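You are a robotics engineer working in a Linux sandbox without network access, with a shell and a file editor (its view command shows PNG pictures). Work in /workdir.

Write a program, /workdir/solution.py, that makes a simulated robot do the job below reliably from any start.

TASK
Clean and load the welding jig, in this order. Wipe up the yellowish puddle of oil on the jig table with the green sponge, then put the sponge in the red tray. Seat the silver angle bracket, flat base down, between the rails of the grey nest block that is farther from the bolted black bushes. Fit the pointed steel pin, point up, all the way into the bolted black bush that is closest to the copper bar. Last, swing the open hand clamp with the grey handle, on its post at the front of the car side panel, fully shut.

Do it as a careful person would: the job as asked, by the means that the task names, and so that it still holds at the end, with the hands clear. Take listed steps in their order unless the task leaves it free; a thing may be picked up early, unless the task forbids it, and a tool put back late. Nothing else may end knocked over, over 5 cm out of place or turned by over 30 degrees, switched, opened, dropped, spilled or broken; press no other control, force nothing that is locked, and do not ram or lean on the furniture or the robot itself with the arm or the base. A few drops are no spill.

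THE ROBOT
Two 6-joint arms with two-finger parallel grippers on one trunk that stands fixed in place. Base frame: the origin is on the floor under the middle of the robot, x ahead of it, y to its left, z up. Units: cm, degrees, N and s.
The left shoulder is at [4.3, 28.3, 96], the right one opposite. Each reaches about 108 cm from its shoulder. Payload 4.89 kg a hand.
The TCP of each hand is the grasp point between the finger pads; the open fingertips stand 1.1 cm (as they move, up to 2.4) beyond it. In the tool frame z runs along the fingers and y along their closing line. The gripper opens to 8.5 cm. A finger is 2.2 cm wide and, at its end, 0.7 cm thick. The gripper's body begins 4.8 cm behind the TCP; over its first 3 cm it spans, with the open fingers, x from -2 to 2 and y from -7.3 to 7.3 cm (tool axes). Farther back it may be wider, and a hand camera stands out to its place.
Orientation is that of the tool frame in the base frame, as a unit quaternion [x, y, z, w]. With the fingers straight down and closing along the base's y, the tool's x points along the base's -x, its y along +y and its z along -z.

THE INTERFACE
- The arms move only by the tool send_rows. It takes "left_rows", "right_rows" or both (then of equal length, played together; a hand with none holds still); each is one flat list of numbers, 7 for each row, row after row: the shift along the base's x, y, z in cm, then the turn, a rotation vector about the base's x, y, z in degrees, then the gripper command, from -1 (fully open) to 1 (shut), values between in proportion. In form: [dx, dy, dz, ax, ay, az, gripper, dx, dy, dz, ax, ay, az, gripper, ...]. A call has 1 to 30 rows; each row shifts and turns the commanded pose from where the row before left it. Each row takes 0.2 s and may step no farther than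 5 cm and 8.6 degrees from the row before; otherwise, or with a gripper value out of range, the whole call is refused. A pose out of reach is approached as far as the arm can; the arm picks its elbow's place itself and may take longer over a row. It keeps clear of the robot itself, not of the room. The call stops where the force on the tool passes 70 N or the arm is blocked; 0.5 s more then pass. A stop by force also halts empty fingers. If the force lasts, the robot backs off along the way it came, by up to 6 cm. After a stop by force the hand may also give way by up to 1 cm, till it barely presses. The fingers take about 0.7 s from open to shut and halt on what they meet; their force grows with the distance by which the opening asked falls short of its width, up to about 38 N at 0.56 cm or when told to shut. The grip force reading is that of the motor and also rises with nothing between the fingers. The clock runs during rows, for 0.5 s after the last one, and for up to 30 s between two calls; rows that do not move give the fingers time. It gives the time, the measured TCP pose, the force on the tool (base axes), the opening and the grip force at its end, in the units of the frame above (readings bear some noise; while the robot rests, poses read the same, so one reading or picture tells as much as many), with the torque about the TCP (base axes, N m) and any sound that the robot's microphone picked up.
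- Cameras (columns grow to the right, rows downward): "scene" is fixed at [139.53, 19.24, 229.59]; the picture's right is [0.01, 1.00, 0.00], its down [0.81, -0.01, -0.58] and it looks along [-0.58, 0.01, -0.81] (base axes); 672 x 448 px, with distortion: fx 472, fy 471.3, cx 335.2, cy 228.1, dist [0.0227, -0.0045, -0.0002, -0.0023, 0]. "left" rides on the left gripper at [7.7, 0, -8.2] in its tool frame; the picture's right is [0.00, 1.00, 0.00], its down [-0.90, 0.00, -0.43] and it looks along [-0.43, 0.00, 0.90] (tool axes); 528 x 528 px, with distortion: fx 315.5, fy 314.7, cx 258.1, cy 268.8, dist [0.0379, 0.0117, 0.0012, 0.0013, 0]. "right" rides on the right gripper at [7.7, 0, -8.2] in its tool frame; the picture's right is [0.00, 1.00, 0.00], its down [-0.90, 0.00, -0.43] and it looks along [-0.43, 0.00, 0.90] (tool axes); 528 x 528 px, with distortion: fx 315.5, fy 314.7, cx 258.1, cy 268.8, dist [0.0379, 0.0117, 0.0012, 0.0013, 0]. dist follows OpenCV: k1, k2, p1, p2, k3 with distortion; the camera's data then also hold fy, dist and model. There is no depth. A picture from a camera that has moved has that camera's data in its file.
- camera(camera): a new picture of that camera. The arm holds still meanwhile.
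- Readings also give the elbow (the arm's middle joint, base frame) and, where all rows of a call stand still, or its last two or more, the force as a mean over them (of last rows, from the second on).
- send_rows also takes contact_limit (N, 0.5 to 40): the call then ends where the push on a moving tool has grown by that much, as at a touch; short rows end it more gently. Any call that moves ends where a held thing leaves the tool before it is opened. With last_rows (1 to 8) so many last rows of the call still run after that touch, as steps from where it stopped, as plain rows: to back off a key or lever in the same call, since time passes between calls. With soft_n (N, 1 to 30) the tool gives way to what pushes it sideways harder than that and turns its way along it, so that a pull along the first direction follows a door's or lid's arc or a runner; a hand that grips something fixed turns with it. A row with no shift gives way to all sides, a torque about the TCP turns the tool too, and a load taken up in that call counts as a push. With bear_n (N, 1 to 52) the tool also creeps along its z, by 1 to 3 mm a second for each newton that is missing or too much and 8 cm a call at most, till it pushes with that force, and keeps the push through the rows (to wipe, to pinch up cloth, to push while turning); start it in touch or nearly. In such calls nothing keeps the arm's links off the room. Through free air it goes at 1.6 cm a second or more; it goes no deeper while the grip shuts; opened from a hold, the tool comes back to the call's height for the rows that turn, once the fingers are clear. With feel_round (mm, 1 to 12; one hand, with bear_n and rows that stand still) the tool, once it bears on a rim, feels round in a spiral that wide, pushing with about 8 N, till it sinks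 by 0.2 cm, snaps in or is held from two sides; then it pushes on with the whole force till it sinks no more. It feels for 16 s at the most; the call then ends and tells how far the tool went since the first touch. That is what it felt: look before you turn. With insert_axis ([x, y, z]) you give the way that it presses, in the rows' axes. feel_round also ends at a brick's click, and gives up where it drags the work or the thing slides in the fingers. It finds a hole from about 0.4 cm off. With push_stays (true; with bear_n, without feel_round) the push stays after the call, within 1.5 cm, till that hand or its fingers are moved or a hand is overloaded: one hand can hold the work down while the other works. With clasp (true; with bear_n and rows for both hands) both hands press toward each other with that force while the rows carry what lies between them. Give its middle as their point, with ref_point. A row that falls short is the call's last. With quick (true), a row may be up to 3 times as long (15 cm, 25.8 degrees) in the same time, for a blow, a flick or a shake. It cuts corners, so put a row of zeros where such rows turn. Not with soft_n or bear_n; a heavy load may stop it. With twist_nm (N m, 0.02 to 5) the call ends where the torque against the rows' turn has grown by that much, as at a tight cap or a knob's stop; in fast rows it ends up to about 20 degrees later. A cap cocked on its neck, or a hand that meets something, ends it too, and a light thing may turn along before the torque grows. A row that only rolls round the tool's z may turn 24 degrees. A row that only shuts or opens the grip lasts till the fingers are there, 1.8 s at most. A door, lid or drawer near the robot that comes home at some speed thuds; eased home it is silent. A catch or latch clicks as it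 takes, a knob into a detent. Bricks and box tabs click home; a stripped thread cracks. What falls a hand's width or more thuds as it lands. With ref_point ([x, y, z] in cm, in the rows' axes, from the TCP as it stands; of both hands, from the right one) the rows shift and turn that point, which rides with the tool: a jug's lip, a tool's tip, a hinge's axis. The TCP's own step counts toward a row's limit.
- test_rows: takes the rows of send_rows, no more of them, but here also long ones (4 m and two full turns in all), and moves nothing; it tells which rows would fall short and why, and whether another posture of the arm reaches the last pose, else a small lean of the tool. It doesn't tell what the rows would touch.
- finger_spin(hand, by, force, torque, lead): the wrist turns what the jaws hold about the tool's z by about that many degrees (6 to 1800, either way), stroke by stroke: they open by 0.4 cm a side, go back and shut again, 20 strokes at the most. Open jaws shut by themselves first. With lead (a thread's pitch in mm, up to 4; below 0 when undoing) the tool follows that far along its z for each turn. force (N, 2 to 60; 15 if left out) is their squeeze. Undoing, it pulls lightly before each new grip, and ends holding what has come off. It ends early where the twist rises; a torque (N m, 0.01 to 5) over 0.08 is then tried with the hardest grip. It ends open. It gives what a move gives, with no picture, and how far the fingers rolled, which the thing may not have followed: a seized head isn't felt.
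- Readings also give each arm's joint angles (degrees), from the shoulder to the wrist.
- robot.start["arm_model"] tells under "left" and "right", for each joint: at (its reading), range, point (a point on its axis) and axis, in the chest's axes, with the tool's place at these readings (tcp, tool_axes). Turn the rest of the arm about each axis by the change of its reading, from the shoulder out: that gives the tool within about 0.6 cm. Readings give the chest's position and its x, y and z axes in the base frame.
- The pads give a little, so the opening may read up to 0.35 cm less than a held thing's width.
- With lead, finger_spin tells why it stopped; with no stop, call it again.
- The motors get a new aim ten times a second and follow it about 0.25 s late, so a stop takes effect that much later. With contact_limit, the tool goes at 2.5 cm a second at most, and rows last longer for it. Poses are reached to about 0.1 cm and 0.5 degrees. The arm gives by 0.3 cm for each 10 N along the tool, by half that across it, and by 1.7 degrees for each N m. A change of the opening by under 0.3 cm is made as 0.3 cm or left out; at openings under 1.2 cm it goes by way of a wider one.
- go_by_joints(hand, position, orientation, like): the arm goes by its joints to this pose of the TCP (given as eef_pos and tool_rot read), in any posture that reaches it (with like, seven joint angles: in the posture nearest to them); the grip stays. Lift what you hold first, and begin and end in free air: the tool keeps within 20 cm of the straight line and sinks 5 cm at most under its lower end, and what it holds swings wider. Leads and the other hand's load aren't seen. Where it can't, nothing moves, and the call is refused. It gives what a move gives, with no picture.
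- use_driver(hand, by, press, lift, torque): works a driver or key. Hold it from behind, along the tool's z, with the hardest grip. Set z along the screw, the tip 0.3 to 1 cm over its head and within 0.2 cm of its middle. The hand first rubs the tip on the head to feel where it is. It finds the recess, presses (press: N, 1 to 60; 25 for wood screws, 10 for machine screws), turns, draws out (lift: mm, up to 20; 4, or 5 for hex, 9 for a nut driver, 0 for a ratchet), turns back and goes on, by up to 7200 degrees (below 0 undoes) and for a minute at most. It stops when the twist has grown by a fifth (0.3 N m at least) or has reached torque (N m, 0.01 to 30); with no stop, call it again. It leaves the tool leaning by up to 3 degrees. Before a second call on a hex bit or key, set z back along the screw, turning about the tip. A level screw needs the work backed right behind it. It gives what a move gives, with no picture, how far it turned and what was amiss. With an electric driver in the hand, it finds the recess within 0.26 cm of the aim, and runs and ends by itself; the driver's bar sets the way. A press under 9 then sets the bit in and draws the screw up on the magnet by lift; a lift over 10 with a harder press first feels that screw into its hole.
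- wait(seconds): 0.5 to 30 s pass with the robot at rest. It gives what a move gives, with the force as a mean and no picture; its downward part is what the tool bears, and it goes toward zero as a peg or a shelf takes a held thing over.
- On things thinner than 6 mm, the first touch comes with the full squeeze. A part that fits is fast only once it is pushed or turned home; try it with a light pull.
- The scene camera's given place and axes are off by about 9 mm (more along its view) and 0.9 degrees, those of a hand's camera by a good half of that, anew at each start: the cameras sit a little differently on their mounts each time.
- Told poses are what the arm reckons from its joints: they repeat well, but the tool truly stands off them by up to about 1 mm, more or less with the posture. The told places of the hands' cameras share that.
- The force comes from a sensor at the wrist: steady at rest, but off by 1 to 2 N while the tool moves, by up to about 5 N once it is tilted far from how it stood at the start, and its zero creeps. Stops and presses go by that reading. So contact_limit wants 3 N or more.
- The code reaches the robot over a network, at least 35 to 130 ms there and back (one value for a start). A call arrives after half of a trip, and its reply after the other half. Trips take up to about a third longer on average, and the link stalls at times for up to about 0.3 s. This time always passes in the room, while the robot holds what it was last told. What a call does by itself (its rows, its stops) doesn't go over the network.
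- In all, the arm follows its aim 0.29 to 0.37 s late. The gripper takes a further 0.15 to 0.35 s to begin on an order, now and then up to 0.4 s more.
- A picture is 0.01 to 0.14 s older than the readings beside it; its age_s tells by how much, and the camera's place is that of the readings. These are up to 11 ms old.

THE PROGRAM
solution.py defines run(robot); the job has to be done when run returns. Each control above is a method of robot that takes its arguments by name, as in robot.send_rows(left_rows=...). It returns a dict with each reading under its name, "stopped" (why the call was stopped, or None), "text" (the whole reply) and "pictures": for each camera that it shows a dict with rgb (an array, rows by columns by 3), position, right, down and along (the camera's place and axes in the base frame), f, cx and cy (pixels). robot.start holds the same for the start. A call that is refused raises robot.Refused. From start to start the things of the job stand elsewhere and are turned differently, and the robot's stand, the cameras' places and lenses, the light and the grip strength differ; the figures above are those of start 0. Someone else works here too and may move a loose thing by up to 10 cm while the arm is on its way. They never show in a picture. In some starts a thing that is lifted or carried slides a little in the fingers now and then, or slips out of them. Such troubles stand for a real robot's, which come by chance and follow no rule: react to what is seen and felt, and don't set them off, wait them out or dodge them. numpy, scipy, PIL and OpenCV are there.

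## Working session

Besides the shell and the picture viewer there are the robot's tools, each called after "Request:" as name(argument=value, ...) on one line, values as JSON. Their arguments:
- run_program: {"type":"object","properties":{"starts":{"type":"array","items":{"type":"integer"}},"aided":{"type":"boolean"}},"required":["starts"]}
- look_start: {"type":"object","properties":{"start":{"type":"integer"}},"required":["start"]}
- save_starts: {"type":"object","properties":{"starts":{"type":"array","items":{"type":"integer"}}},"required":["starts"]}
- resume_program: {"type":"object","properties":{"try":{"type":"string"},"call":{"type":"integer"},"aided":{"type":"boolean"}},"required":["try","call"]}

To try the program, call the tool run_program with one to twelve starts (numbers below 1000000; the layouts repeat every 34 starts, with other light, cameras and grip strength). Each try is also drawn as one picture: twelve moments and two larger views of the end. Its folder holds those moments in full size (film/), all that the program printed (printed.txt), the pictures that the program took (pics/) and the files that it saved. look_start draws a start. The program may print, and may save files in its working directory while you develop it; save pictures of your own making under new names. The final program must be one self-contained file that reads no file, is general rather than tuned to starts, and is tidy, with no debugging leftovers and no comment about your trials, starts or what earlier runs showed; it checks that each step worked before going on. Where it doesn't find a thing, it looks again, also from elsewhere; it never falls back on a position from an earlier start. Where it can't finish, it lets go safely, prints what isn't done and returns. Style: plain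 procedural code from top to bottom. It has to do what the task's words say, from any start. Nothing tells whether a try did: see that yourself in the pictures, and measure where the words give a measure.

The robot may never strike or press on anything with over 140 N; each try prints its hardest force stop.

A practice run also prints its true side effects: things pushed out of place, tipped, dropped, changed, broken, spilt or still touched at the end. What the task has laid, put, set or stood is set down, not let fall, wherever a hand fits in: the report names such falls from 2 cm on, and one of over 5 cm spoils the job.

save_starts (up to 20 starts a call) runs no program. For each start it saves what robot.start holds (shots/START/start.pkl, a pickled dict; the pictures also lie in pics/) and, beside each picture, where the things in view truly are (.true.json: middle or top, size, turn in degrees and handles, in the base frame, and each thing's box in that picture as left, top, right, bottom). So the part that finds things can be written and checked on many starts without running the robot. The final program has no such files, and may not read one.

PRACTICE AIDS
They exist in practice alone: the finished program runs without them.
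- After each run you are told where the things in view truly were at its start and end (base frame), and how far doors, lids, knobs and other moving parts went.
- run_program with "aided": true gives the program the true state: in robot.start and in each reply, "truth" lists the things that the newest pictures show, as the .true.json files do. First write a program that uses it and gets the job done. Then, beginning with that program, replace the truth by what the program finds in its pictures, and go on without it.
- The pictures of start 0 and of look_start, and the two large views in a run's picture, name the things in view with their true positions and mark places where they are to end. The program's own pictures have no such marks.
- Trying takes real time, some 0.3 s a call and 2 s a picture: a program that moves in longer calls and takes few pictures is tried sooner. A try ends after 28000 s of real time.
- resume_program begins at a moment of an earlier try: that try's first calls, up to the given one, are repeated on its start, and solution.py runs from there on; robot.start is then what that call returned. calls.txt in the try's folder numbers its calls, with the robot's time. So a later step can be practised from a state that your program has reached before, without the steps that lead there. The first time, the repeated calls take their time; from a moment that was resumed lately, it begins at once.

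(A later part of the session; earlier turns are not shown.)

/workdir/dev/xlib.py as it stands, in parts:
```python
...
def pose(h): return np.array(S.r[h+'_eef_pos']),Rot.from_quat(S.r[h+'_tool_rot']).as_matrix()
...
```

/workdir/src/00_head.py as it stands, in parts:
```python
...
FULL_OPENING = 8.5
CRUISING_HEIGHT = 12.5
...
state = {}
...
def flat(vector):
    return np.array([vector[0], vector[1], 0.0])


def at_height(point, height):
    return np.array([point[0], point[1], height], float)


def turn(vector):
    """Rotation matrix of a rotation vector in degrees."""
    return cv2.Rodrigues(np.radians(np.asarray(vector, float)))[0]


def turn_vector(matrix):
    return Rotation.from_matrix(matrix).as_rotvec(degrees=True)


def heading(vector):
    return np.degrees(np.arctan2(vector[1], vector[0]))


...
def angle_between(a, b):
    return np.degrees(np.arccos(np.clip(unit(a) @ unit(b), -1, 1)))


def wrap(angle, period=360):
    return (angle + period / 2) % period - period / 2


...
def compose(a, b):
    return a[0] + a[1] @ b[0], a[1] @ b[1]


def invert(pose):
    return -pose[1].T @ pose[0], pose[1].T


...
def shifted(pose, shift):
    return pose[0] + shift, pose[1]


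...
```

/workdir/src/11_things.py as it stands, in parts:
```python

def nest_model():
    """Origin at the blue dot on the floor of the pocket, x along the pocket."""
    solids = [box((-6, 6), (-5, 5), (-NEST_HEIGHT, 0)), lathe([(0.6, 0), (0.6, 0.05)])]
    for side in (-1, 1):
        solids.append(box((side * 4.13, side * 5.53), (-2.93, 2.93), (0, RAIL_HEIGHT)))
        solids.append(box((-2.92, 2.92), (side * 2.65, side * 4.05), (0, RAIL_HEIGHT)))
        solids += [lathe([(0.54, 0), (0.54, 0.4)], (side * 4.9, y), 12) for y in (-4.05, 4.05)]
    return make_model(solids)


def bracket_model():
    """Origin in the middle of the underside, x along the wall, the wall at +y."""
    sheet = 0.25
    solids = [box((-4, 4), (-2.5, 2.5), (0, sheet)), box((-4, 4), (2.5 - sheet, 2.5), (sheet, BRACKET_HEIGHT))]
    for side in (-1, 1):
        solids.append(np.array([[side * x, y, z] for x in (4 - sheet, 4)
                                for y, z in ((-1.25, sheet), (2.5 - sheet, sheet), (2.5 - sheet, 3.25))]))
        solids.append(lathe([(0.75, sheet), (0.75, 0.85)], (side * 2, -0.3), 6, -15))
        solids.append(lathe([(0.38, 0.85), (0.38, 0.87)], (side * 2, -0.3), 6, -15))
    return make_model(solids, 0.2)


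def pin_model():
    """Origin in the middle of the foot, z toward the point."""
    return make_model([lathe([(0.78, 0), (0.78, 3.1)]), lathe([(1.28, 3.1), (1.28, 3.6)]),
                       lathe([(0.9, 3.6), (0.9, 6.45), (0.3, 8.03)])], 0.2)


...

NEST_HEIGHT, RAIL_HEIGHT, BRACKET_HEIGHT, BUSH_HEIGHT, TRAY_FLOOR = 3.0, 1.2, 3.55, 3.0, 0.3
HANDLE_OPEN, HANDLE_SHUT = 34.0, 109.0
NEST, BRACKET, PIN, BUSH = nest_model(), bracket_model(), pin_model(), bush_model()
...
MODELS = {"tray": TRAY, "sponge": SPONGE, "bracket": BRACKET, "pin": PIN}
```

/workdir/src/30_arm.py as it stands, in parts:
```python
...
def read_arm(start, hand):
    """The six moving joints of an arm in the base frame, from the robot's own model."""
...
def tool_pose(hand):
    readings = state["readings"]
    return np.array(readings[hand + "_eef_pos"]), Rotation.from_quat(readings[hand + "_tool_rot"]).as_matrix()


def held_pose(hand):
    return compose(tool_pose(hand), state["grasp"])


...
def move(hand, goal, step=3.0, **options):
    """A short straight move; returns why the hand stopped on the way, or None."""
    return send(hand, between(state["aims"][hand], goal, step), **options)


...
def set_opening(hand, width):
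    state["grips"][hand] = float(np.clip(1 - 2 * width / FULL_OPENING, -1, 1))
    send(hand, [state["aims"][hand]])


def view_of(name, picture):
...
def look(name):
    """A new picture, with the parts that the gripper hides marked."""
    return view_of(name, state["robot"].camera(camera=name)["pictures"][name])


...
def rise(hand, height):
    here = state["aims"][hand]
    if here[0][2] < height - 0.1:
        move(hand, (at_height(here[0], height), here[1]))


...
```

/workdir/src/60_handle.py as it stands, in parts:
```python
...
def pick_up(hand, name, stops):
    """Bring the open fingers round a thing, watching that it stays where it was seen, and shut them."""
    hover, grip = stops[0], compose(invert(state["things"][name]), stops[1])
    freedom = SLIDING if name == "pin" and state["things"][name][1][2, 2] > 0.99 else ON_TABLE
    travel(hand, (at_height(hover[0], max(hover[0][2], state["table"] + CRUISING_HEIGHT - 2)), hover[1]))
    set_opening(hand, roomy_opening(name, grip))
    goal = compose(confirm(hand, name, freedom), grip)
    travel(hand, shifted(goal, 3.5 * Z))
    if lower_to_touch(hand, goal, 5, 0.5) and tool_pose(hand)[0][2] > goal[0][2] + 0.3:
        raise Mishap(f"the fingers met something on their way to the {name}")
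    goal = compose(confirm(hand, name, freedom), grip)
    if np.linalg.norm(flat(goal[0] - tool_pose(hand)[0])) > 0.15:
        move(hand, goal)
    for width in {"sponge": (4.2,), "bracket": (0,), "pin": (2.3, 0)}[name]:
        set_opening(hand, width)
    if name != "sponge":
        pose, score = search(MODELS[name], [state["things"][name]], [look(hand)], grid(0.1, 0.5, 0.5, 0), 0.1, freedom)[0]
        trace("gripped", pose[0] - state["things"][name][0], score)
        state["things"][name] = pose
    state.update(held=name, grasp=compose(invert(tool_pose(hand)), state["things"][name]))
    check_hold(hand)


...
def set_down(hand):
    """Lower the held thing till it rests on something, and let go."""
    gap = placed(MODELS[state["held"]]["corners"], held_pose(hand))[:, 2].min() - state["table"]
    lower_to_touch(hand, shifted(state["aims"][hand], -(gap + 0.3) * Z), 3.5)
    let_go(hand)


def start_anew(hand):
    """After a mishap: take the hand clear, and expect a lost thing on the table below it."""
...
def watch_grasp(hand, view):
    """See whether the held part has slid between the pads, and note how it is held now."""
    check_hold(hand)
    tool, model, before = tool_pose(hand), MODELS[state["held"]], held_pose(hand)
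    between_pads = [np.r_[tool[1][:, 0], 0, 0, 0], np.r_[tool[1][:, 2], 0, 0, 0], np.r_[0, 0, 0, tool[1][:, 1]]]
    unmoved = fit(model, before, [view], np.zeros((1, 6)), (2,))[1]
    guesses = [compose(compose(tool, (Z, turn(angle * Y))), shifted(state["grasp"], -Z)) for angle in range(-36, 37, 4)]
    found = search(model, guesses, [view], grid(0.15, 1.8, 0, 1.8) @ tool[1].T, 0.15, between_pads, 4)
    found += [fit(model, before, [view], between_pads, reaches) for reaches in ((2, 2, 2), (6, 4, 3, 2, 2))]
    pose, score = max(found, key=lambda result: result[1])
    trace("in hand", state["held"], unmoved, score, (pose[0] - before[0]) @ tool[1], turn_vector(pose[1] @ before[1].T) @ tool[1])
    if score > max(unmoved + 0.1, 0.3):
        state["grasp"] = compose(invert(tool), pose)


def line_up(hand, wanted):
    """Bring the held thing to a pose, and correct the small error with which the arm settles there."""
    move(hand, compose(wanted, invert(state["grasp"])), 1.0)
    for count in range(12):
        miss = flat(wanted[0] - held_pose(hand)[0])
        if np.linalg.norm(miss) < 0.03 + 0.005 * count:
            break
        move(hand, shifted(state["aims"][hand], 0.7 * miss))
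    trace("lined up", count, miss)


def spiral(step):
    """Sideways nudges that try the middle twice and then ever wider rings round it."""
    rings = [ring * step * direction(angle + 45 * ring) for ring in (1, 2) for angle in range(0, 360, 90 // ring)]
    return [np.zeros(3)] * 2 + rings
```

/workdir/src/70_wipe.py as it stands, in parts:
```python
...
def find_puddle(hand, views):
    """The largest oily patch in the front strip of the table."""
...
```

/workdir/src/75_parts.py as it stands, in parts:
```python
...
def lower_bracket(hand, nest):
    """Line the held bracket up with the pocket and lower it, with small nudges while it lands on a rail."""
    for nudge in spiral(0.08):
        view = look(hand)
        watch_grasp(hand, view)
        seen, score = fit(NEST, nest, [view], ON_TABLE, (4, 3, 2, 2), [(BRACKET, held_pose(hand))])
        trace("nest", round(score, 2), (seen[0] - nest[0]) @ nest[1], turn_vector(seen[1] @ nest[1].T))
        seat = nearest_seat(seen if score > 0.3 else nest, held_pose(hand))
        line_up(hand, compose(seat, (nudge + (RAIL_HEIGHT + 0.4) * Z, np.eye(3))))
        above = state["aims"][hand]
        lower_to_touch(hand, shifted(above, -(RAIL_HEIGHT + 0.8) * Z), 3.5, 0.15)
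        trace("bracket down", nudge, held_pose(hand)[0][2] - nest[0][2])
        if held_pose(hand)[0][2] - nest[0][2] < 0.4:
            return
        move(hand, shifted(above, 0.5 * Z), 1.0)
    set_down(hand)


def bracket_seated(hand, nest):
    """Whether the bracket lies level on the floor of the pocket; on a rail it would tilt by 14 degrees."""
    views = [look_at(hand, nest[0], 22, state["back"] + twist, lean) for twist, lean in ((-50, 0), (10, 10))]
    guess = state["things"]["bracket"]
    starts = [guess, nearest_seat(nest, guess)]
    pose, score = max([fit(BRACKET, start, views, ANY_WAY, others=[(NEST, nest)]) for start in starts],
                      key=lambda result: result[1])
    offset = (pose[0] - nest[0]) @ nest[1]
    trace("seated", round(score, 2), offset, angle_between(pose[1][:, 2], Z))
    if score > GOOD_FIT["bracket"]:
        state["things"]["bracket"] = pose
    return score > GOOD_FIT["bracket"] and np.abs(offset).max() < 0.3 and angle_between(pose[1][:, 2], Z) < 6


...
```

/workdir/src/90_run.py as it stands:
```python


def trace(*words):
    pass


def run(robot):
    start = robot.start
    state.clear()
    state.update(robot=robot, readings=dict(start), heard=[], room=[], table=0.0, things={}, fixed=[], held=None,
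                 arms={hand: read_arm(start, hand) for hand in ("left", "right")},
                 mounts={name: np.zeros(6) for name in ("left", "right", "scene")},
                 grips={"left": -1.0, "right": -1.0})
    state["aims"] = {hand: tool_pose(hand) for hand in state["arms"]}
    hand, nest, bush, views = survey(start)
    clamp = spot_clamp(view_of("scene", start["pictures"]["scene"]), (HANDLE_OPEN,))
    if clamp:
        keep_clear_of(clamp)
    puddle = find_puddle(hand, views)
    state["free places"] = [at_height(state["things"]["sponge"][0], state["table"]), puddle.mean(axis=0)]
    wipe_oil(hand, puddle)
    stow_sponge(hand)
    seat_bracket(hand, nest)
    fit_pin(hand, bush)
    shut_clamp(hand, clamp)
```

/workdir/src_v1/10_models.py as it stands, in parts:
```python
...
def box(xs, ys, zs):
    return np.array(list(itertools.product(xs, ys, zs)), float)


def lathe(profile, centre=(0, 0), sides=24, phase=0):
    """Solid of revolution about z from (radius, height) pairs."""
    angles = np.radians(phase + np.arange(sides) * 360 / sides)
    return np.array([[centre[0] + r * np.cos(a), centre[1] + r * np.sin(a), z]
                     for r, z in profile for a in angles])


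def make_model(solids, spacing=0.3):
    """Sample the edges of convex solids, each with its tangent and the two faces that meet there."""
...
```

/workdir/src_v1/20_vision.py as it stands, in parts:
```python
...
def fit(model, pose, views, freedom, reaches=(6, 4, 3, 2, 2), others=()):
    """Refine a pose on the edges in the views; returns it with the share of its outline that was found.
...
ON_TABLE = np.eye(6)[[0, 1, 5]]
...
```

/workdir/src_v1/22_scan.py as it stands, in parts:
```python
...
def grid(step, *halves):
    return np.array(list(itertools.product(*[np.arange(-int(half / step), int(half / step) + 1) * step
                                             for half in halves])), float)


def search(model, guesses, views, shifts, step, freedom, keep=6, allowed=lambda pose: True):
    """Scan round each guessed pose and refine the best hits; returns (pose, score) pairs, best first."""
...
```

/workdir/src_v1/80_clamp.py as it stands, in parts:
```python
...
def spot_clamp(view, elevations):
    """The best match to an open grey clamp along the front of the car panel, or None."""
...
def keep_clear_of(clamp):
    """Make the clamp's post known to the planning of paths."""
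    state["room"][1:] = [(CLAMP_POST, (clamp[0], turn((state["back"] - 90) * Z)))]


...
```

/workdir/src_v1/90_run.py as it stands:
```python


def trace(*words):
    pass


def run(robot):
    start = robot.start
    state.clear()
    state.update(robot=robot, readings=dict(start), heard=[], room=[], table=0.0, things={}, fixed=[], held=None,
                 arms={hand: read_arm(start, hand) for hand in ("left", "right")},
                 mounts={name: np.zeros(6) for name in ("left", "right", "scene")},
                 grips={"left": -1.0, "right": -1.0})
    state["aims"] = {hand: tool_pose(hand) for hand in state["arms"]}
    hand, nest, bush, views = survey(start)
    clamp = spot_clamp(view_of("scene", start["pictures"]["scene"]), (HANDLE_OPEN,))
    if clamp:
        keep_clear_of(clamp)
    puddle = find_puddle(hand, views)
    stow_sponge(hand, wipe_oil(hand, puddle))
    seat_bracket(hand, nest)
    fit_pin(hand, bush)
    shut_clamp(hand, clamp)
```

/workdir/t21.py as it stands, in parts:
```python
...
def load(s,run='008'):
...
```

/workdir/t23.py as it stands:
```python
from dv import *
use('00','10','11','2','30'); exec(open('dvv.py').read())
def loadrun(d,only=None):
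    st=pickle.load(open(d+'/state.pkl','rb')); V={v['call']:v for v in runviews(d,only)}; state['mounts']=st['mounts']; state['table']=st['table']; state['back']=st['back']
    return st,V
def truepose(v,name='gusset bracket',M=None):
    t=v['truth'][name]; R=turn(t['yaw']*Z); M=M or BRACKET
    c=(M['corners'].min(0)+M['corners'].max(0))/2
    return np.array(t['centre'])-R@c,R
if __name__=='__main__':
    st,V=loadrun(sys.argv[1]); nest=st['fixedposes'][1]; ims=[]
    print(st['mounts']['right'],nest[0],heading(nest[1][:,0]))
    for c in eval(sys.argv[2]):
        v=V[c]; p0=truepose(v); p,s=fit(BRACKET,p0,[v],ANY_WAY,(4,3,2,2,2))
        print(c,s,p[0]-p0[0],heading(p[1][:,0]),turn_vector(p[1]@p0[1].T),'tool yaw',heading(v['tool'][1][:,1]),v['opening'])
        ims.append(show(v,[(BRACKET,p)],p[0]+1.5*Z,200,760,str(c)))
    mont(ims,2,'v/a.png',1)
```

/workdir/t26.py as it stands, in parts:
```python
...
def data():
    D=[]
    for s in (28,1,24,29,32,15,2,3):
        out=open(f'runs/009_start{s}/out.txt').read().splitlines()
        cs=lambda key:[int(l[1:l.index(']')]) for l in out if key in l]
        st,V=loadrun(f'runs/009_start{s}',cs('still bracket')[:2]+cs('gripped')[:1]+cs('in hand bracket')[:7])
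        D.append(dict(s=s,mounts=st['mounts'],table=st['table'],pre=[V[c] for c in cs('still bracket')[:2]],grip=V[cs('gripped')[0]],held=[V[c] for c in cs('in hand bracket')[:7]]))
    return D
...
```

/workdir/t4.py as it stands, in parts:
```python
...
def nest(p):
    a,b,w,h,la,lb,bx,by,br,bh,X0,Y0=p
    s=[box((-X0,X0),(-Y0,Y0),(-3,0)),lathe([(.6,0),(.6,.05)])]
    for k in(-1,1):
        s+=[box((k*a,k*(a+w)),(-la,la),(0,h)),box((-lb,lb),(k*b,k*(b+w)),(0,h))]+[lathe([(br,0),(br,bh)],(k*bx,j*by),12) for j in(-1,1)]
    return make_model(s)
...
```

```bash
cd /workdir && cp -r src src_v2 && python3 - <<'E'
import re
p='src/11_things.py'; s=open(p).read()
old=s[s.index('def nest_model'):s.index('def pin_model')]
new='''def nest_model():
    """Origin at the blue dot on the floor of the pocket, x along the pocket."""
    solids = [box((-5.91, 5.91), (-5.03, 5.03), (-NEST_HEIGHT, 0)), lathe([(0.6, 0), (0.6, 0.05)])]
    for side in (-1, 1):
        solids.append(box((side * 4.13, side * 5.55), (-2.93, 2.93), (0, RAIL_HEIGHT)))
        solids.append(box((-2.84, 2.84), (side * 2.8, side * 4.14), (0, RAIL_HEIGHT)))
        solids += [lathe([(0.53, 0), (0.53, 0.48)], (side * 4.9, y), 12) for y in (-4.02, 4.02)]
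    return make_model(solids)


def bracket_model():
    """Origin in the middle of the underside, x along the wall, the wall at +y."""
    solids = [box((-4, 4), (-2.5, 2.5), (0, 0.3)), box((-4, 4), (2.33, 2.5), (0.3, 3.6))]
    for side in (-1, 1):
        solids.append(np.array([[side * x, y, z] for x in (3.83, 4.04) for y, z in ((-1.06, 0.3), (2.33, 0.3), (2.33, 3.2))]))
        solids.append(lathe([(0.75, 0.3), (0.75, 0.82)], (side * 2, -0.24), 6, -15))
        solids.append(lathe([(0.38, 0.82), (0.38, 0.84)], (side * 2, -0.24), 6, -15))
    return make_model(solids, 0.2)


def without_long_edges(model):
    """The model less its edges along x, which are rounded on the bracket and too soft for close work."""
    keep = np.abs(model["tangents"][:, 0]) < 0.999
    return {key: value if key in ("hulls", "corners") else value[keep] for key, value in model.items()}


'''
s=s.replace(old,new)
s=s.replace('NEST_HEIGHT, RAIL_HEIGHT, BRACKET_HEIGHT, BUSH_HEIGHT, TRAY_FLOOR = 3.0, 1.2, 3.55, 3.0, 0.3','NEST_HEIGHT, RAIL_HEIGHT, BUSH_HEIGHT, TRAY_FLOOR = 3.0, 1.2, 3.0, 0.3')
s=s.rstrip('\n')+'\nCLOSE_MODELS = {"bracket": without_long_edges(BRACKET), "pin": PIN}\n'
open(p,'w').write(s)
E
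grep -n BRACKET_HEIGHT src/*.py
cat > t31.py <<'E'
exec(open('t26.py').read().rsplit('if __name__',1)[0])
D=data(); M=CLOSE_MODELS['bracket']
def exact(p,J): return at_height(J@np.round(J.T@np.array(p)),0)
def meas(M,g,v,free): return search(M,[g],[v],grid(.1,.5,.5,0),.1,free)[0]
R=[]
for d in D:
    state['mounts']=d['mounts']; st=pickle.load(open(f"runs/009_start{d['s']}/state.pkl",'rb')); nest=st['fixedposes'][1]
    J=turn((round(st['back']/45)*45-90)*Z); N=exact(nest[0],J); B=N+J@[21,-11,0]
    v=d['pre'][1]; p,sc=meas(M,(at_height(B,d['table']),J),v,ON_TABLE)
    row=[*((p[0]-B)@J)[:2],turn_vector(p[1]@J.T)[2],sc]
    # what the program would do: gripped -> grasp -> held pose vs nest seen, against the truth
    v=d['grip']; p0=truepose(v); p,sc=meas(M,(at_height(p0[0],d['table']),p0[1]),v,ON_TABLE); grasp=compose(invert(v['tool']),p)
    ns=[]
    for v in d['held'][:4]:
        if v['opening']<7: continue
        b=compose(v['tool'],grasp); t=truepose(v)
        n,sn=fit(NEST,nest,[v],ON_TABLE,(4,3,2,2),[(BRACKET,b)])
        b2,s2=meas(M,b,v,ON_TABLE)
        ns.append(np.r_[((n[0]-N)@J)[:2],wrap(heading(n[1][:,0])-heading(J[:,0]),180),sn,((b[0]-t[0])@J)[:2],wrap(heading(b[1][:,0])-heading(t[1][:,0])),((b2[0]-b[0])@J)[:2],wrap(heading(b2[1][:,0])-heading(b[1][:,0])),s2])
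    row+=[*((nest[0]-N)@J)[:2]]+list(np.mean(ns,0)); R.append(row); print(d['s'],np.array(row))
R=np.array(R); print('mean',R.mean(0)); print('std',R.std(0))
print('bracket-close nest',(R[:,:2]-R[:,6:8]).mean(0),(R[:,:2]-R[:,6:8]).std(0),'bracket-survey',(R[:,:2]-R[:,4:6]).mean(0),(R[:,:2]-R[:,4:6]).std(0))
E
python3 t31.py
```

```text
28 [ 0.02 -0.03 -0.01  0.63  0.02 -0.02  0.02 -0.02  0.1   0.62  0.    0.   -0.18  0.01  0.01  0.09  0.67]
1 [-0.02 -0.   -0.    0.69 -0.03 -0.01 -0.04 -0.    0.08  0.58  0.    0.03  0.28 -0.01  0.   -0.17  0.7 ]
24 [-0.09  0.02  0.04  0.79 -0.13  0.01 -0.11  0.02  0.01  0.61 -0.07  0.04 -0.09 -0.01 -0.02  0.02  0.75]
29 [-0.02  0.04 -0.16  0.61 -0.06  0.04 -0.06 -0.    0.13  0.56 -0.02  0.05 -0.11  0.02  0.01  0.05  0.61]
32 [-0.05 -0.12  0.24  0.66 -0.06 -0.1  -0.04 -0.11  0.23  0.54 -0.05 -0.13 -0.25  0.01 -0.01  0.13  0.65]
15 [-0.15 -0.   -0.03  0.73 -0.15 -0.05 -0.14 -0.03  0.16  0.6  -0.18  0.02  0.15  0.04 -0.02  0.11  0.74]
2 [-0.06  0.01 -0.04  0.72 -0.11  0.01 -0.09 -0.01  0.07  0.58 -0.1   0.01 -0.15  0.01  0.01  0.09  0.67]
3 [ 0.07 -0.08  0.03  0.79  0.11 -0.06  0.09 -0.09  0.07  0.64  0.1  -0.04  0.19  0.02 -0.    0.04  0.7 ]
mean [-0.04 -0.02  0.01  0.7  -0.05 -0.02 -0.05 -0.03  0.1   0.59 -0.04 -0.   -0.02  0.01 -0.    0.04  0.69]
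std [0.06 0.05 0.1  0.06 0.08 0.04 0.07 0.04 0.06 0.03 0.08 0.06 0.18 0.02 0.01 0.09 0.05]
bracket-close nest [0.01 0.01] [0.02 0.02] bracket-survey [0.01 0.  ] [0.03 0.02]
```

```bash
cd /workdir && python3 - <<'E'
def sub(p,a,b):
    s=open(p).read(); assert s.count(a)==1,(p,a,s.count(a)); open(p,'w').write(s.replace(a,b))
p='src/60_handle.py'
sub(p,'search(MODELS[name], [state["things"][name]], [look(hand)], grid(0.1, 0.5, 0.5, 0), 0.1, freedom)[0]','search(CLOSE_MODELS[name], [state["things"][name]], [look(hand)], grid(0.1, 0.5, 0.5, 0), 0.1, freedom)[0]')
sub(p,'tool, model, before = tool_pose(hand), MODELS[state["held"]], held_pose(hand)','tool, model, before = tool_pose(hand), CLOSE_MODELS[state["held"]], held_pose(hand)')
sub(p,'max(unmoved + 0.1, 0.3)','max(unmoved + 0.15, 0.3)')
sub(p,'''        miss = flat(wanted[0] - held_pose(hand)[0])
        if np.linalg.norm(miss) < 0.03 + 0.005 * count:
            break
        move(hand, shifted(state["aims"][hand], 0.7 * miss))
    trace("lined up", count, miss)
''','''        (place, axes), aim = held_pose(hand), state["aims"][hand]
        miss, twist = flat(wanted[0] - place), turn_vector(wanted[1] @ axes.T)[2]
        if max(np.linalg.norm(miss), abs(twist) / 10) < 0.03 + 0.004 * count:
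            break
        move(hand, (aim[0] + 0.7 * miss, turn(0.7 * twist * Z) @ aim[1]))
    trace("lined up", count, miss, twist)
''')
p='src/75_parts.py'
sub(p,'''    for nudge in spiral(0.08):
        view = look(hand)''','''    for nudge, twist in zip(spiral(0.08), itertools.cycle((0, 0, 0.7, -0.7))):
        view = look(hand)''')
sub(p,'(nudge + (RAIL_HEIGHT + 0.4) * Z, np.eye(3))','(nudge + (RAIL_HEIGHT + 0.4) * Z, turn(twist * Z))')
sub(p,'angle_between(pose[1][:, 2], Z) < 6','angle_between(pose[1][:, 2], Z) < 5')
open('src/90_run.py','w').write('''

# ---------------------------------------------------------------- the whole job

def trace(*words):
    pass


def begin(robot):
    start = robot.start
    state.clear()
    state.update(robot=robot, readings=dict(start), heard=[], room=[], table=0.0, things={}, fixed=[], held=None,
                 arms={hand: read_arm(start, hand) for hand in ("left", "right")},
                 mounts={name: np.zeros(6) for name in ("left", "right", "scene")},
                 grips={"left": -1.0, "right": -1.0})
    state["aims"] = {hand: tool_pose(hand) for hand in state["arms"]}


def make_safe():
    """Set down whatever a hand holds, and take the hands clear."""
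    for hand in state["arms"]:
        try:
            if state["held"] and state["grips"][hand] > -0.5:
                set_down(hand)
            set_opening(hand, FULL_OPENING)
            rise(hand, state["table"] + CRUISING_HEIGHT)
        except Mishap:
            start_anew(hand)


def twice(step, *arguments):
    """Do a step; if it fails, put things down and try once more."""
    try:
        return step(*arguments)
    except (Trouble, state["robot"].Refused) as trouble:
        print(f"Trying again: {trouble}.")
        make_safe()
        return step(*arguments)


def run(robot):
    begin(robot)
    to_do = ["wipe up the oil", "put the sponge in the tray", "seat the bracket", "fit the pin", "shut the clamp"]
    try:
        hand, nest, bush, views = twice(survey, robot.start)
        clamp = spot_clamp(view_of("scene", robot.start["pictures"]["scene"]), (HANDLE_OPEN,))
        if clamp:
            keep_clear_of(clamp)
        puddle = find_puddle(hand, views)
        state["free places"] = [at_height(state["things"]["sponge"][0], state["table"]), puddle.mean(axis=0)]
        for step, *arguments in ((wipe_oil, puddle), (stow_sponge,), (seat_bracket, nest), (fit_pin, bush), (shut_clamp, clamp)):
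            twice(step, hand, *arguments)
            to_do.pop(0)
        print("The job is done.")
    except (Trouble, robot.Refused) as trouble:
        make_safe()
        print(f"Stopped: {trouble}. Not done: {', '.join(to_do)}.")
''')
E
./mk.sh && cat > sm.sh <<'E'
#!/bin/bash
# sm.sh run : one-line summaries
for d in runs/$1_start*; do f=$d/out.txt; echo "${d#runs/} calls $(tail -1 $f | cut -d']' -f1 | tr -d '[') brk $(grep -c 'bracket down' $f) pin $(grep -c 'pin down' $f) strokes $(grep -c '] oil' $f) takes $(grep -c '] way' $f) moved $(grep -c 'TRUTH moved' $f) left $(grep -c 'STOP.*left the tool' $f) stops $(grep -c 'STOP' $f) | $(head -c 200 $d/printed.txt | tr '\n' ' ')"; done
E
chmod +x sm.sh; ls runs/009_start1; cat runs/009_start1/printed.txt
```

```text
calls.txt
film
film.png
log.pkl
out.txt
pics
printed.txt
solution.py
state.pkl
ok cpu 27
```

Request:
run_program(starts=[16,21,33,30,4,5,6,7,58,63], aided=true)

```text
start 16: the program ran to its end; ended at 237 s after 169 calls; force stops 0; side effects: none; picture: runs/011_start16/film.png
truly, at the start (base frame, cm): scouring sponge middle [53.7, -5.7, 72.6]; shim tray middle [29.0, 33.2, 72.5], turned -45.0 degrees; gusset bracket middle [64.3, 4.9, 72.8], turned -45.0 degrees; left bracket nest top [57.3, 27.6, 74.0], turned -45.0 degrees; locating pin middle [72.8, -6.4, 75.0], turned -45.0 degrees; left pin bush top [95.5, -13.4, 71.0], turned -45.0 degrees; front middle hand clamp middle [45.2, 55.1, 125.0], turned to 75.0 degrees (shut 0.0, open 75.0)
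truly, at the end (base frame, cm): scouring sponge middle [29.4, 33.4, 73.0]; shim tray middle [29.0, 33.3, 72.5], turned -45.0 degrees; gusset bracket middle [57.2, 27.6, 75.8], turned -45.0 degrees; left bracket nest top [57.3, 27.6, 74.0], turned -45.0 degrees; locating pin middle [95.5, -13.4, 75.0], turned -45.0 degrees; left pin bush top [95.5, -13.4, 71.0], turned -45.0 degrees; front middle hand clamp middle [50.4, 60.3, 119.5], turned to -0.0 degrees (shut 0.0, open 75.0)
truly, parts that move: front middle hand clamp turns from 0 (shut) to 75 (open) degrees: 75 at the start, -0 to 75 on the way, -0 at the end; front left hand clamp turns from 0 (shut) to 75 (open) degrees: -0 at the start, -0 to -0 on the way, -0 at the end
The job is done.
ok cpu 24

start 21: the program ran to its end; ended at 215 s after 147 calls; force stops 0; side effects: none; picture: runs/011_start21/film.png
truly, at the start (base frame, cm): scouring sponge middle [57.3, -9.2, 72.6]; shim tray middle [32.5, 29.7, 72.5], turned -45.0 degrees; gusset bracket middle [67.9, 1.4, 72.8], turned -45.0 degrees; left bracket nest top [60.8, 24.0, 74.0], turned -45.0 degrees; locating pin middle [76.4, -9.9, 75.0], turned -45.0 degrees; left pin bush top [99.0, -17.0, 71.0], turned -45.0 degrees; front middle hand clamp middle [48.8, 51.6, 125.0], turned to 75.0 degrees (shut 0.0, open 75.0)
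truly, at the end (base frame, cm): scouring sponge middle [32.5, 29.8, 73.0]; shim tray middle [32.5, 29.7, 72.5], turned -45.0 degrees; gusset bracket middle [60.8, 24.1, 75.8], turned -45.0 degrees; left bracket nest top [60.8, 24.0, 74.0], turned -45.0 degrees; locating pin middle [99.0, -16.9, 75.0], turned -45.0 degrees; left pin bush top [99.0, -17.0, 71.0], turned -45.0 degrees; front middle hand clamp middle [53.9, 56.7, 119.5], turned to -0.0 degrees (shut 0.0, open 75.0)
truly, parts that move: front middle hand clamp turns from 0 (shut) to 75 (open) degrees: 75 at the start, -0 to 75 on the way, -0 at the end; front left hand clamp turns from 0 (shut) to 75 (open) degrees: -0 at the start, -0 to -0 on the way, -0 at the end
The job is done.
ok cpu 22

start 33: the program ran to its end; ended at 231 s after 146 calls; force stops 0; side effects: none; picture: runs/011_start33/film.png
truly, at the start (base frame, cm): scouring sponge middle [64.3, -9.2, 72.6]; shim tray middle [39.6, 29.7, 72.5], turned -45.0 degrees; gusset bracket middle [75.0, 1.4, 72.8], turned -45.0 degrees; left bracket nest top [67.9, 24.0, 74.0], turned -45.0 degrees; locating pin middle [83.4, -9.9, 75.0], turned -45.0 degrees; left pin bush top [106.1, -17.0, 71.0], turned -45.0 degrees; front middle hand clamp middle [55.8, 51.6, 125.0], turned to 75.0 degrees (shut 0.0, open 75.0)
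truly, at the end (base frame, cm): scouring sponge middle [39.8, 29.6, 73.0]; shim tray middle [39.6, 29.7, 72.5], turned -45.0 degrees; gusset bracket middle [67.9, 24.1, 75.8], turned -45.0 degrees; left bracket nest top [67.9, 24.0, 74.0], turned -45.0 degrees; locating pin middle [106.1, -16.9, 75.0], turned 15.0 degrees; left pin bush top [106.1, -17.0, 71.0], turned -45.0 degrees; front middle hand clamp middle [61.0, 56.7, 119.5], turned to -0.0 degrees (shut 0.0, open 75.0)
truly, parts that move: front middle hand clamp turns from 0 (shut) to 75 (open) degrees: 75 at the start, -0 to 75 on the way, -0 at the end; front left hand clamp turns from 0 (shut) to 75 (open) degrees: -0 at the start, -0 to -0 on the way, -0 at the end
The job is done.
ok cpu 34

start 30: the program ran to its end; ended at 245 s after 176 calls; force stops 0; side effects: none; picture: runs/011_start30/film.png
truly, at the start (base frame, cm): scouring sponge middle [34.0, -57.0, 72.6]; shim tray middle [44.0, -12.0, 72.5], turned -90.0 degrees; gusset bracket middle [49.0, -57.0, 72.8], turned -90.0 degrees; left bracket nest top [60.0, -36.0, 74.0], turned -90.0 degrees; locating pin middle [47.0, -71.0, 75.0], turned -90.0 degrees; left pin bush top [58.0, -92.0, 71.0], turned -90.0 degrees; front middle hand clamp middle [71.0, -8.0, 125.0], turned to 75.0 degrees (shut 0.0, open 75.0); front left hand clamp middle [78.4, 29.7, 119.4], turned to -0.0 degrees (shut 0.0, open 75.0)
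truly, at the end (base frame, cm): scouring sponge middle [44.0, -12.0, 73.0]; shim tray middle [44.0, -12.0, 72.5], turned -90.0 degrees; gusset bracket middle [60.0, -36.0, 75.8], turned -90.0 degrees; left bracket nest top [60.0, -36.0, 74.0], turned -90.0 degrees; locating pin middle [58.1, -92.0, 75.0], turned -90.0 degrees; left pin bush top [58.0, -92.0, 71.0], turned -90.0 degrees; front middle hand clamp middle [78.3, -8.0, 119.5], turned to -0.0 degrees (shut 0.0, open 75.0); front left hand clamp middle [78.4, 29.7, 119.4], turned to -0.0 degrees (shut 0.0, open 75.0)
truly, parts that move: front middle hand clamp turns from 0 (shut) to 75 (open) degrees: 75 at the start, -0 to 75 on the way, -0 at the end; front left hand clamp turns from 0 (shut) to 75 (open) degrees: -0 at the start, -0 to -0 on the way, -0 at the end
The job is done.
ok cpu 25

start 4: the program ran to its end; ended at 219 s after 151 calls; force stops 0; side effects: none; picture: runs/011_start4/film.png
truly, at the start (base frame, cm): scouring sponge middle [53.7, -12.7, 72.6]; shim tray middle [29.0, 26.2, 72.5], turned -45.0 degrees; gusset bracket middle [64.3, -2.1, 72.8], turned -45.0 degrees; left bracket nest top [57.3, 20.5, 74.0], turned -45.0 degrees; locating pin middle [72.8, -13.4, 75.0], turned -45.0 degrees; left pin bush top [95.5, -20.5, 71.0], turned -45.0 degrees; front middle hand clamp middle [45.2, 48.1, 125.0], turned to 75.0 degrees (shut 0.0, open 75.0)
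truly, at the end (base frame, cm): scouring sponge middle [28.9, 26.1, 73.0]; shim tray middle [29.0, 26.2, 72.5], turned -45.0 degrees; gusset bracket middle [57.2, 20.5, 75.8], turned -45.0 degrees; left bracket nest top [57.3, 20.5, 74.0], turned -45.0 degrees; locating pin middle [95.5, -20.5, 75.0], turned -45.0 degrees; left pin bush top [95.5, -20.5, 71.0], turned -45.0 degrees; front middle hand clamp middle [50.4, 53.2, 119.5], turned to -0.0 degrees (shut 0.0, open 75.0)
truly, parts that move: front middle hand clamp turns from 0 (shut) to 75 (open) degrees: 75 at the start, -0 to 75 on the way, -0 at the end; front left hand clamp turns from 0 (shut) to 75 (open) degrees: -0 at the start, -0 to -0 on the way, -0 at the end
The job is done.
ok cpu 22

start 5: the program ran to its end; ended at 201 s after 142 calls; force stops 1, the hardest at 70 N; side effects: none; picture: runs/011_start5/film.png
truly, at the start (base frame, cm): scouring sponge middle [53.7, -12.7, 72.6]; shim tray middle [29.0, 26.2, 72.5], turned -45.0 degrees; gusset bracket middle [64.3, -2.1, 72.8], turned -45.0 degrees; left bracket nest top [57.3, 20.5, 74.0], turned -45.0 degrees; locating pin middle [72.8, -13.4, 75.0], turned -45.0 degrees; left pin bush top [95.5, -20.5, 71.0], turned -45.0 degrees; front middle hand clamp middle [45.2, 48.1, 125.0], turned to 75.0 degrees (shut 0.0, open 75.0)
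truly, at the end (base frame, cm): scouring sponge middle [29.1, 26.2, 73.0]; shim tray middle [29.0, 26.2, 72.5], turned -45.0 degrees; gusset bracket middle [57.3, 20.5, 75.8], turned -45.0 degrees; left bracket nest top [57.3, 20.5, 74.0], turned -45.0 degrees; locating pin middle [95.5, -20.5, 75.0], turned -45.0 degrees; left pin bush top [95.5, -20.5, 71.0], turned -45.0 degrees; front middle hand clamp middle [45.2, 48.1, 125.0], turned to 75.0 degrees (shut 0.0, open 75.0)
truly, parts that move: front middle hand clamp turns from 0 (shut) to 75 (open) degrees: 75 at the start, 75 to 75 on the way, 75 at the end
Trying again: the right hand did not arrive: stopped in row 24 (left hand): the force on the tool passed its limit at 70 N (the readings are from after the stop); the commanded pose is now the measured one.
Stopped: no hand can reach the clamp's handle. Not done: shut the clamp.
ok cpu 21

start 6: the program ran to its end; ended at 241 s after 172 calls; force stops 0; side effects: none; picture: runs/011_start6/film.png
truly, at the start (base frame, cm): scouring sponge middle [53.7, -12.7, 72.6]; shim tray middle [29.0, 26.2, 72.5], turned -45.0 degrees; gusset bracket middle [64.3, -2.1, 72.8], turned -45.0 degrees; left bracket nest top [57.3, 20.5, 74.0], turned -45.0 degrees; locating pin middle [72.8, -13.4, 75.0], turned -45.0 degrees; left pin bush top [95.5, -20.5, 71.0], turned -45.0 degrees; front middle hand clamp middle [45.2, 48.1, 125.0], turned to 75.0 degrees (shut 0.0, open 75.0)
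truly, at the end (base frame, cm): scouring sponge middle [29.1, 26.4, 73.0]; shim tray middle [29.0, 26.2, 72.5], turned -45.0 degrees; gusset bracket middle [57.3, 20.6, 75.8], turned -45.0 degrees; left bracket nest top [57.3, 20.5, 74.0], turned -45.0 degrees; locating pin middle [95.5, -20.5, 75.0], turned -47.0 degrees; left pin bush top [95.5, -20.5, 71.0], turned -45.0 degrees; front middle hand clamp middle [50.4, 53.2, 119.5], turned to -0.0 degrees (shut 0.0, open 75.0)
truly, parts that move: front middle hand clamp turns from 0 (shut) to 75 (open) degrees: 75 at the start, -0 to 75 on the way, -0 at the end; front left hand clamp turns from 0 (shut) to 75 (open) degrees: -0 at the start, -0 to -0 on the way, -0 at the end
The job is done.
ok cpu 25

start 7: the program ran to its end; ended at 202 s after 140 calls; force stops 0; side effects: none; picture: runs/011_start7/film.png
truly, at the start (base frame, cm): scouring sponge middle [53.7, -12.7, 72.6]; shim tray middle [29.0, 26.2, 72.5], turned -45.0 degrees; gusset bracket middle [64.3, -2.1, 72.8], turned -45.0 degrees; left bracket nest top [57.3, 20.5, 74.0], turned -45.0 degrees; locating pin middle [72.8, -13.4, 75.0], turned -45.0 degrees; left pin bush top [95.5, -20.5, 71.0], turned -45.0 degrees; front middle hand clamp middle [45.2, 48.1, 125.0], turned to 75.0 degrees (shut 0.0, open 75.0)
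truly, at the end (base frame, cm): scouring sponge middle [28.9, 26.0, 73.0]; shim tray middle [29.0, 26.2, 72.5], turned -45.0 degrees; gusset bracket middle [57.3, 20.5, 75.8], turned -45.0 degrees; left bracket nest top [57.3, 20.5, 74.0], turned -45.0 degrees; locating pin middle [95.5, -20.5, 75.0], turned -46.0 degrees; left pin bush top [95.5, -20.5, 71.0], turned -45.0 degrees; front middle hand clamp middle [50.4, 53.2, 119.5], turned to -0.0 degrees (shut 0.0, open 75.0)
truly, parts that move: front middle hand clamp turns from 0 (shut) to 75 (open) degrees: 75 at the start, -0 to 75 on the way, -0 at the end; front left hand clamp turns from 0 (shut) to 75 (open) degrees: -0 at the start, -0 to -0 on the way, -0 at the end
The job is done.
ok cpu 21

start 58: the program ran to its end; ended at 210 s after 147 calls; force stops 0; side effects: none; picture: runs/011_start58/film.png
truly, at the start (base frame, cm): scouring sponge middle [57.3, -2.1, 72.6]; shim tray middle [32.5, 36.8, 72.5], turned -45.0 degrees; gusset bracket middle [67.9, 8.5, 72.8], turned -45.0 degrees; left bracket nest top [60.8, 31.1, 74.0], turned -45.0 degrees; locating pin middle [76.4, -2.8, 75.0], turned -45.0 degrees; left pin bush top [99.0, -9.9, 71.0], turned -45.0 degrees; front middle hand clamp middle [48.8, 58.7, 125.0], turned to 75.0 degrees (shut 0.0, open 75.0)
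truly, at the end (base frame, cm): scouring sponge middle [32.8, 37.1, 73.0]; shim tray middle [32.5, 36.8, 72.5], turned -45.0 degrees; gusset bracket middle [60.9, 31.1, 75.8], turned -45.0 degrees; left bracket nest top [60.8, 31.1, 74.0], turned -45.0 degrees; locating pin middle [99.1, -9.9, 75.0], turned -45.0 degrees; left pin bush top [99.0, -9.9, 71.0], turned -45.0 degrees; front middle hand clamp middle [53.9, 63.8, 119.5], turned to -0.0 degrees (shut 0.0, open 75.0)
truly, parts that move: front middle hand clamp turns from 0 (shut) to 75 (open) degrees: 75 at the start, -0 to 75 on the way, -0 at the end; front left hand clamp turns from 0 (shut) to 75 (open) degrees: -0 at the start, -0 to -0 on the way, -0 at the end
The job is done.
ok cpu 23

start 63: the program ran to its end; ended at 215 s after 150 calls; force stops 0; side effects: none; picture: runs/011_start63/film.png
truly, at the start (base frame, cm): scouring sponge middle [60.8, -5.7, 72.6]; shim tray middle [36.1, 33.2, 72.5], turned -45.0 degrees; gusset bracket middle [71.4, 4.9, 72.8], turned -45.0 degrees; left bracket nest top [64.3, 27.6, 74.0], turned -45.0 degrees; locating pin middle [79.9, -6.4, 75.0], turned -45.0 degrees; left pin bush top [102.5, -13.4, 71.0], turned -45.0 degrees; front middle hand clamp middle [52.3, 55.1, 125.0], turned to 75.0 degrees (shut 0.0, open 75.0)
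truly, at the end (base frame, cm): scouring sponge middle [36.5, 33.3, 73.0]; shim tray middle [36.2, 33.4, 72.5], turned -45.0 degrees; gusset bracket middle [64.4, 27.5, 75.8], turned -45.0 degrees; left bracket nest top [64.3, 27.6, 74.0], turned -45.0 degrees; locating pin middle [102.5, -13.4, 75.0], turned -77.0 degrees; left pin bush top [102.5, -13.4, 71.0], turned -45.0 degrees; front middle hand clamp middle [57.5, 60.3, 119.5], turned to -0.0 degrees (shut 0.0, open 75.0)
truly, parts that move: front middle hand clamp turns from 0 (shut) to 75 (open) degrees: 75 at the start, -0 to 75 on the way, -0 at the end; front left hand clamp turns from 0 (shut) to 75 (open) degrees: -0 at the start, -0 to -0 on the way, -0 at the end
The job is done.
ok cpu 22
```

```bash
cd /workdir && ./sm.sh 011 | cut -c1-110; tail -22 runs/011_start5/out.txt | cut -c1-220; tail -14 runs/011_start5/calls.txt | cut -c1-200
```

```text
011_start16 calls 169 brk 5 pin 1 strokes 2 takes 2 moved 0 left 0 stops 0 | The job is done. ok cpu 24 
011_start21 calls 147 brk 1 pin 1 strokes 2 takes 2 moved 0 left 0 stops 0 | The job is done. ok cpu 22 
011_start30 calls 176 brk 2 pin 4 strokes 2 takes 2 moved 0 left 0 stops 0 | The job is done. ok cpu 25 
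011_start33 calls 146 brk 1 pin 1 strokes 2 takes 2 moved 0 left 0 stops 0 | The job is done. ok cpu 34 
011_start4 calls 151 brk 1 pin 1 strokes 2 takes 2 moved 0 left 0 stops 0 | The job is done. ok cpu 22 
011_start5 calls 142 brk 1 pin 1 strokes 2 takes 2 moved 0 left 0 stops 1 | Trying again: the right hand did n
011_start58 calls 147 brk 1 pin 1 strokes 2 takes 2 moved 0 left 0 stops 0 | The job is done. ok cpu 23 
011_start6 calls 172 brk 4 pin 2 strokes 2 takes 2 moved 0 left 0 stops 0 | The job is done. ok cpu 25 
011_start63 calls 150 brk 1 pin 1 strokes 2 takes 2 moved 0 left 0 stops 0 | The job is done. ok cpu 22 
011_start7 calls 140 brk 1 pin 1 strokes 2 takes 2 moved 0 left 0 stops 0 | The job is done. ok cpu 21 
[103] gripped [ 0.05 -0.03  0.  ] 0.8
[106]    truth held [-0.01 -0.03  0.01] yaw -45.0 tilt 0 est yaw -0.1 tilt 0.0
[106] in hand pin 0.76 0.8 [-0.   -0.   -0.05] [ 0.   -0.23  0.  ]
[106] bush 0.57 [-0.01  0.04  0.  ]
[109]    truth held [-0.05  0.03  0.1 ] yaw -45.0 tilt 1 est yaw -0.0 tilt 0.5
[109] in hand pin 0.53 0.68 [ 0.16 -0.   -0.2 ] [-0.   -0.22 -0.  ]
[116] lined up 6 [-0.02  0.04  0.  ] -0.0
[117] pin down [0. 0. 0.] 2.1
[118] pin home -0.01
[126] fitted 0.66 [ 0.11  0.03 -0.05] 0.26
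[129] STOP: stopped in row 24 (left hand): the force on the tool passed its limit at 70 N (the readings are from after the stop); the commanded pose is now the measured one
[129] TEXT: stops so far: 1, the hardest at 70 N
[130] TEXT: stops so far: 1, the hardest at 70 N
[131] TEXT: stops so far: 1, the hardest at 70 N
[132] TEXT: stops so far: 1, the hardest at 70 N
[134] TEXT: stops so far: 1, the hardest at 70 N
[137] TEXT: stops so far: 1, the hardest at 70 N
[138] clamp [ 45.23  48.05 117.58] 34.3 134.86 0.65
[139] test: left hand would fall short: row 15, 16 (row 15: the arm would meet the robot's body; short by 5.7 cm and 1.0 degrees; another post
[140] test: left hand would fall short: row 13, 14, 15, 16, 17, 18, 19, 20, 21, 22, 23, 24 (row 13: the arm would meet the robot's body; short
[141] TEXT: stops so far: 1, the hardest at 70 N
[142] TEXT: stops so far: 1, the hardest at 70 N
129 189.4 s send_rows
130 190.4 s send_rows
131 191.4 s send_rows
132 192.4 s send_rows
133 192.5 s test_rows
134 193.7 s send_rows
135 193.8 s camera
136 194.4 s test_rows
137 196.8 s send_rows
138 196.9 s camera
139 198.3 s test_rows
140 198.4 s test_rows
141 199.6 s send_rows
142 200.6 s send_rows
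```

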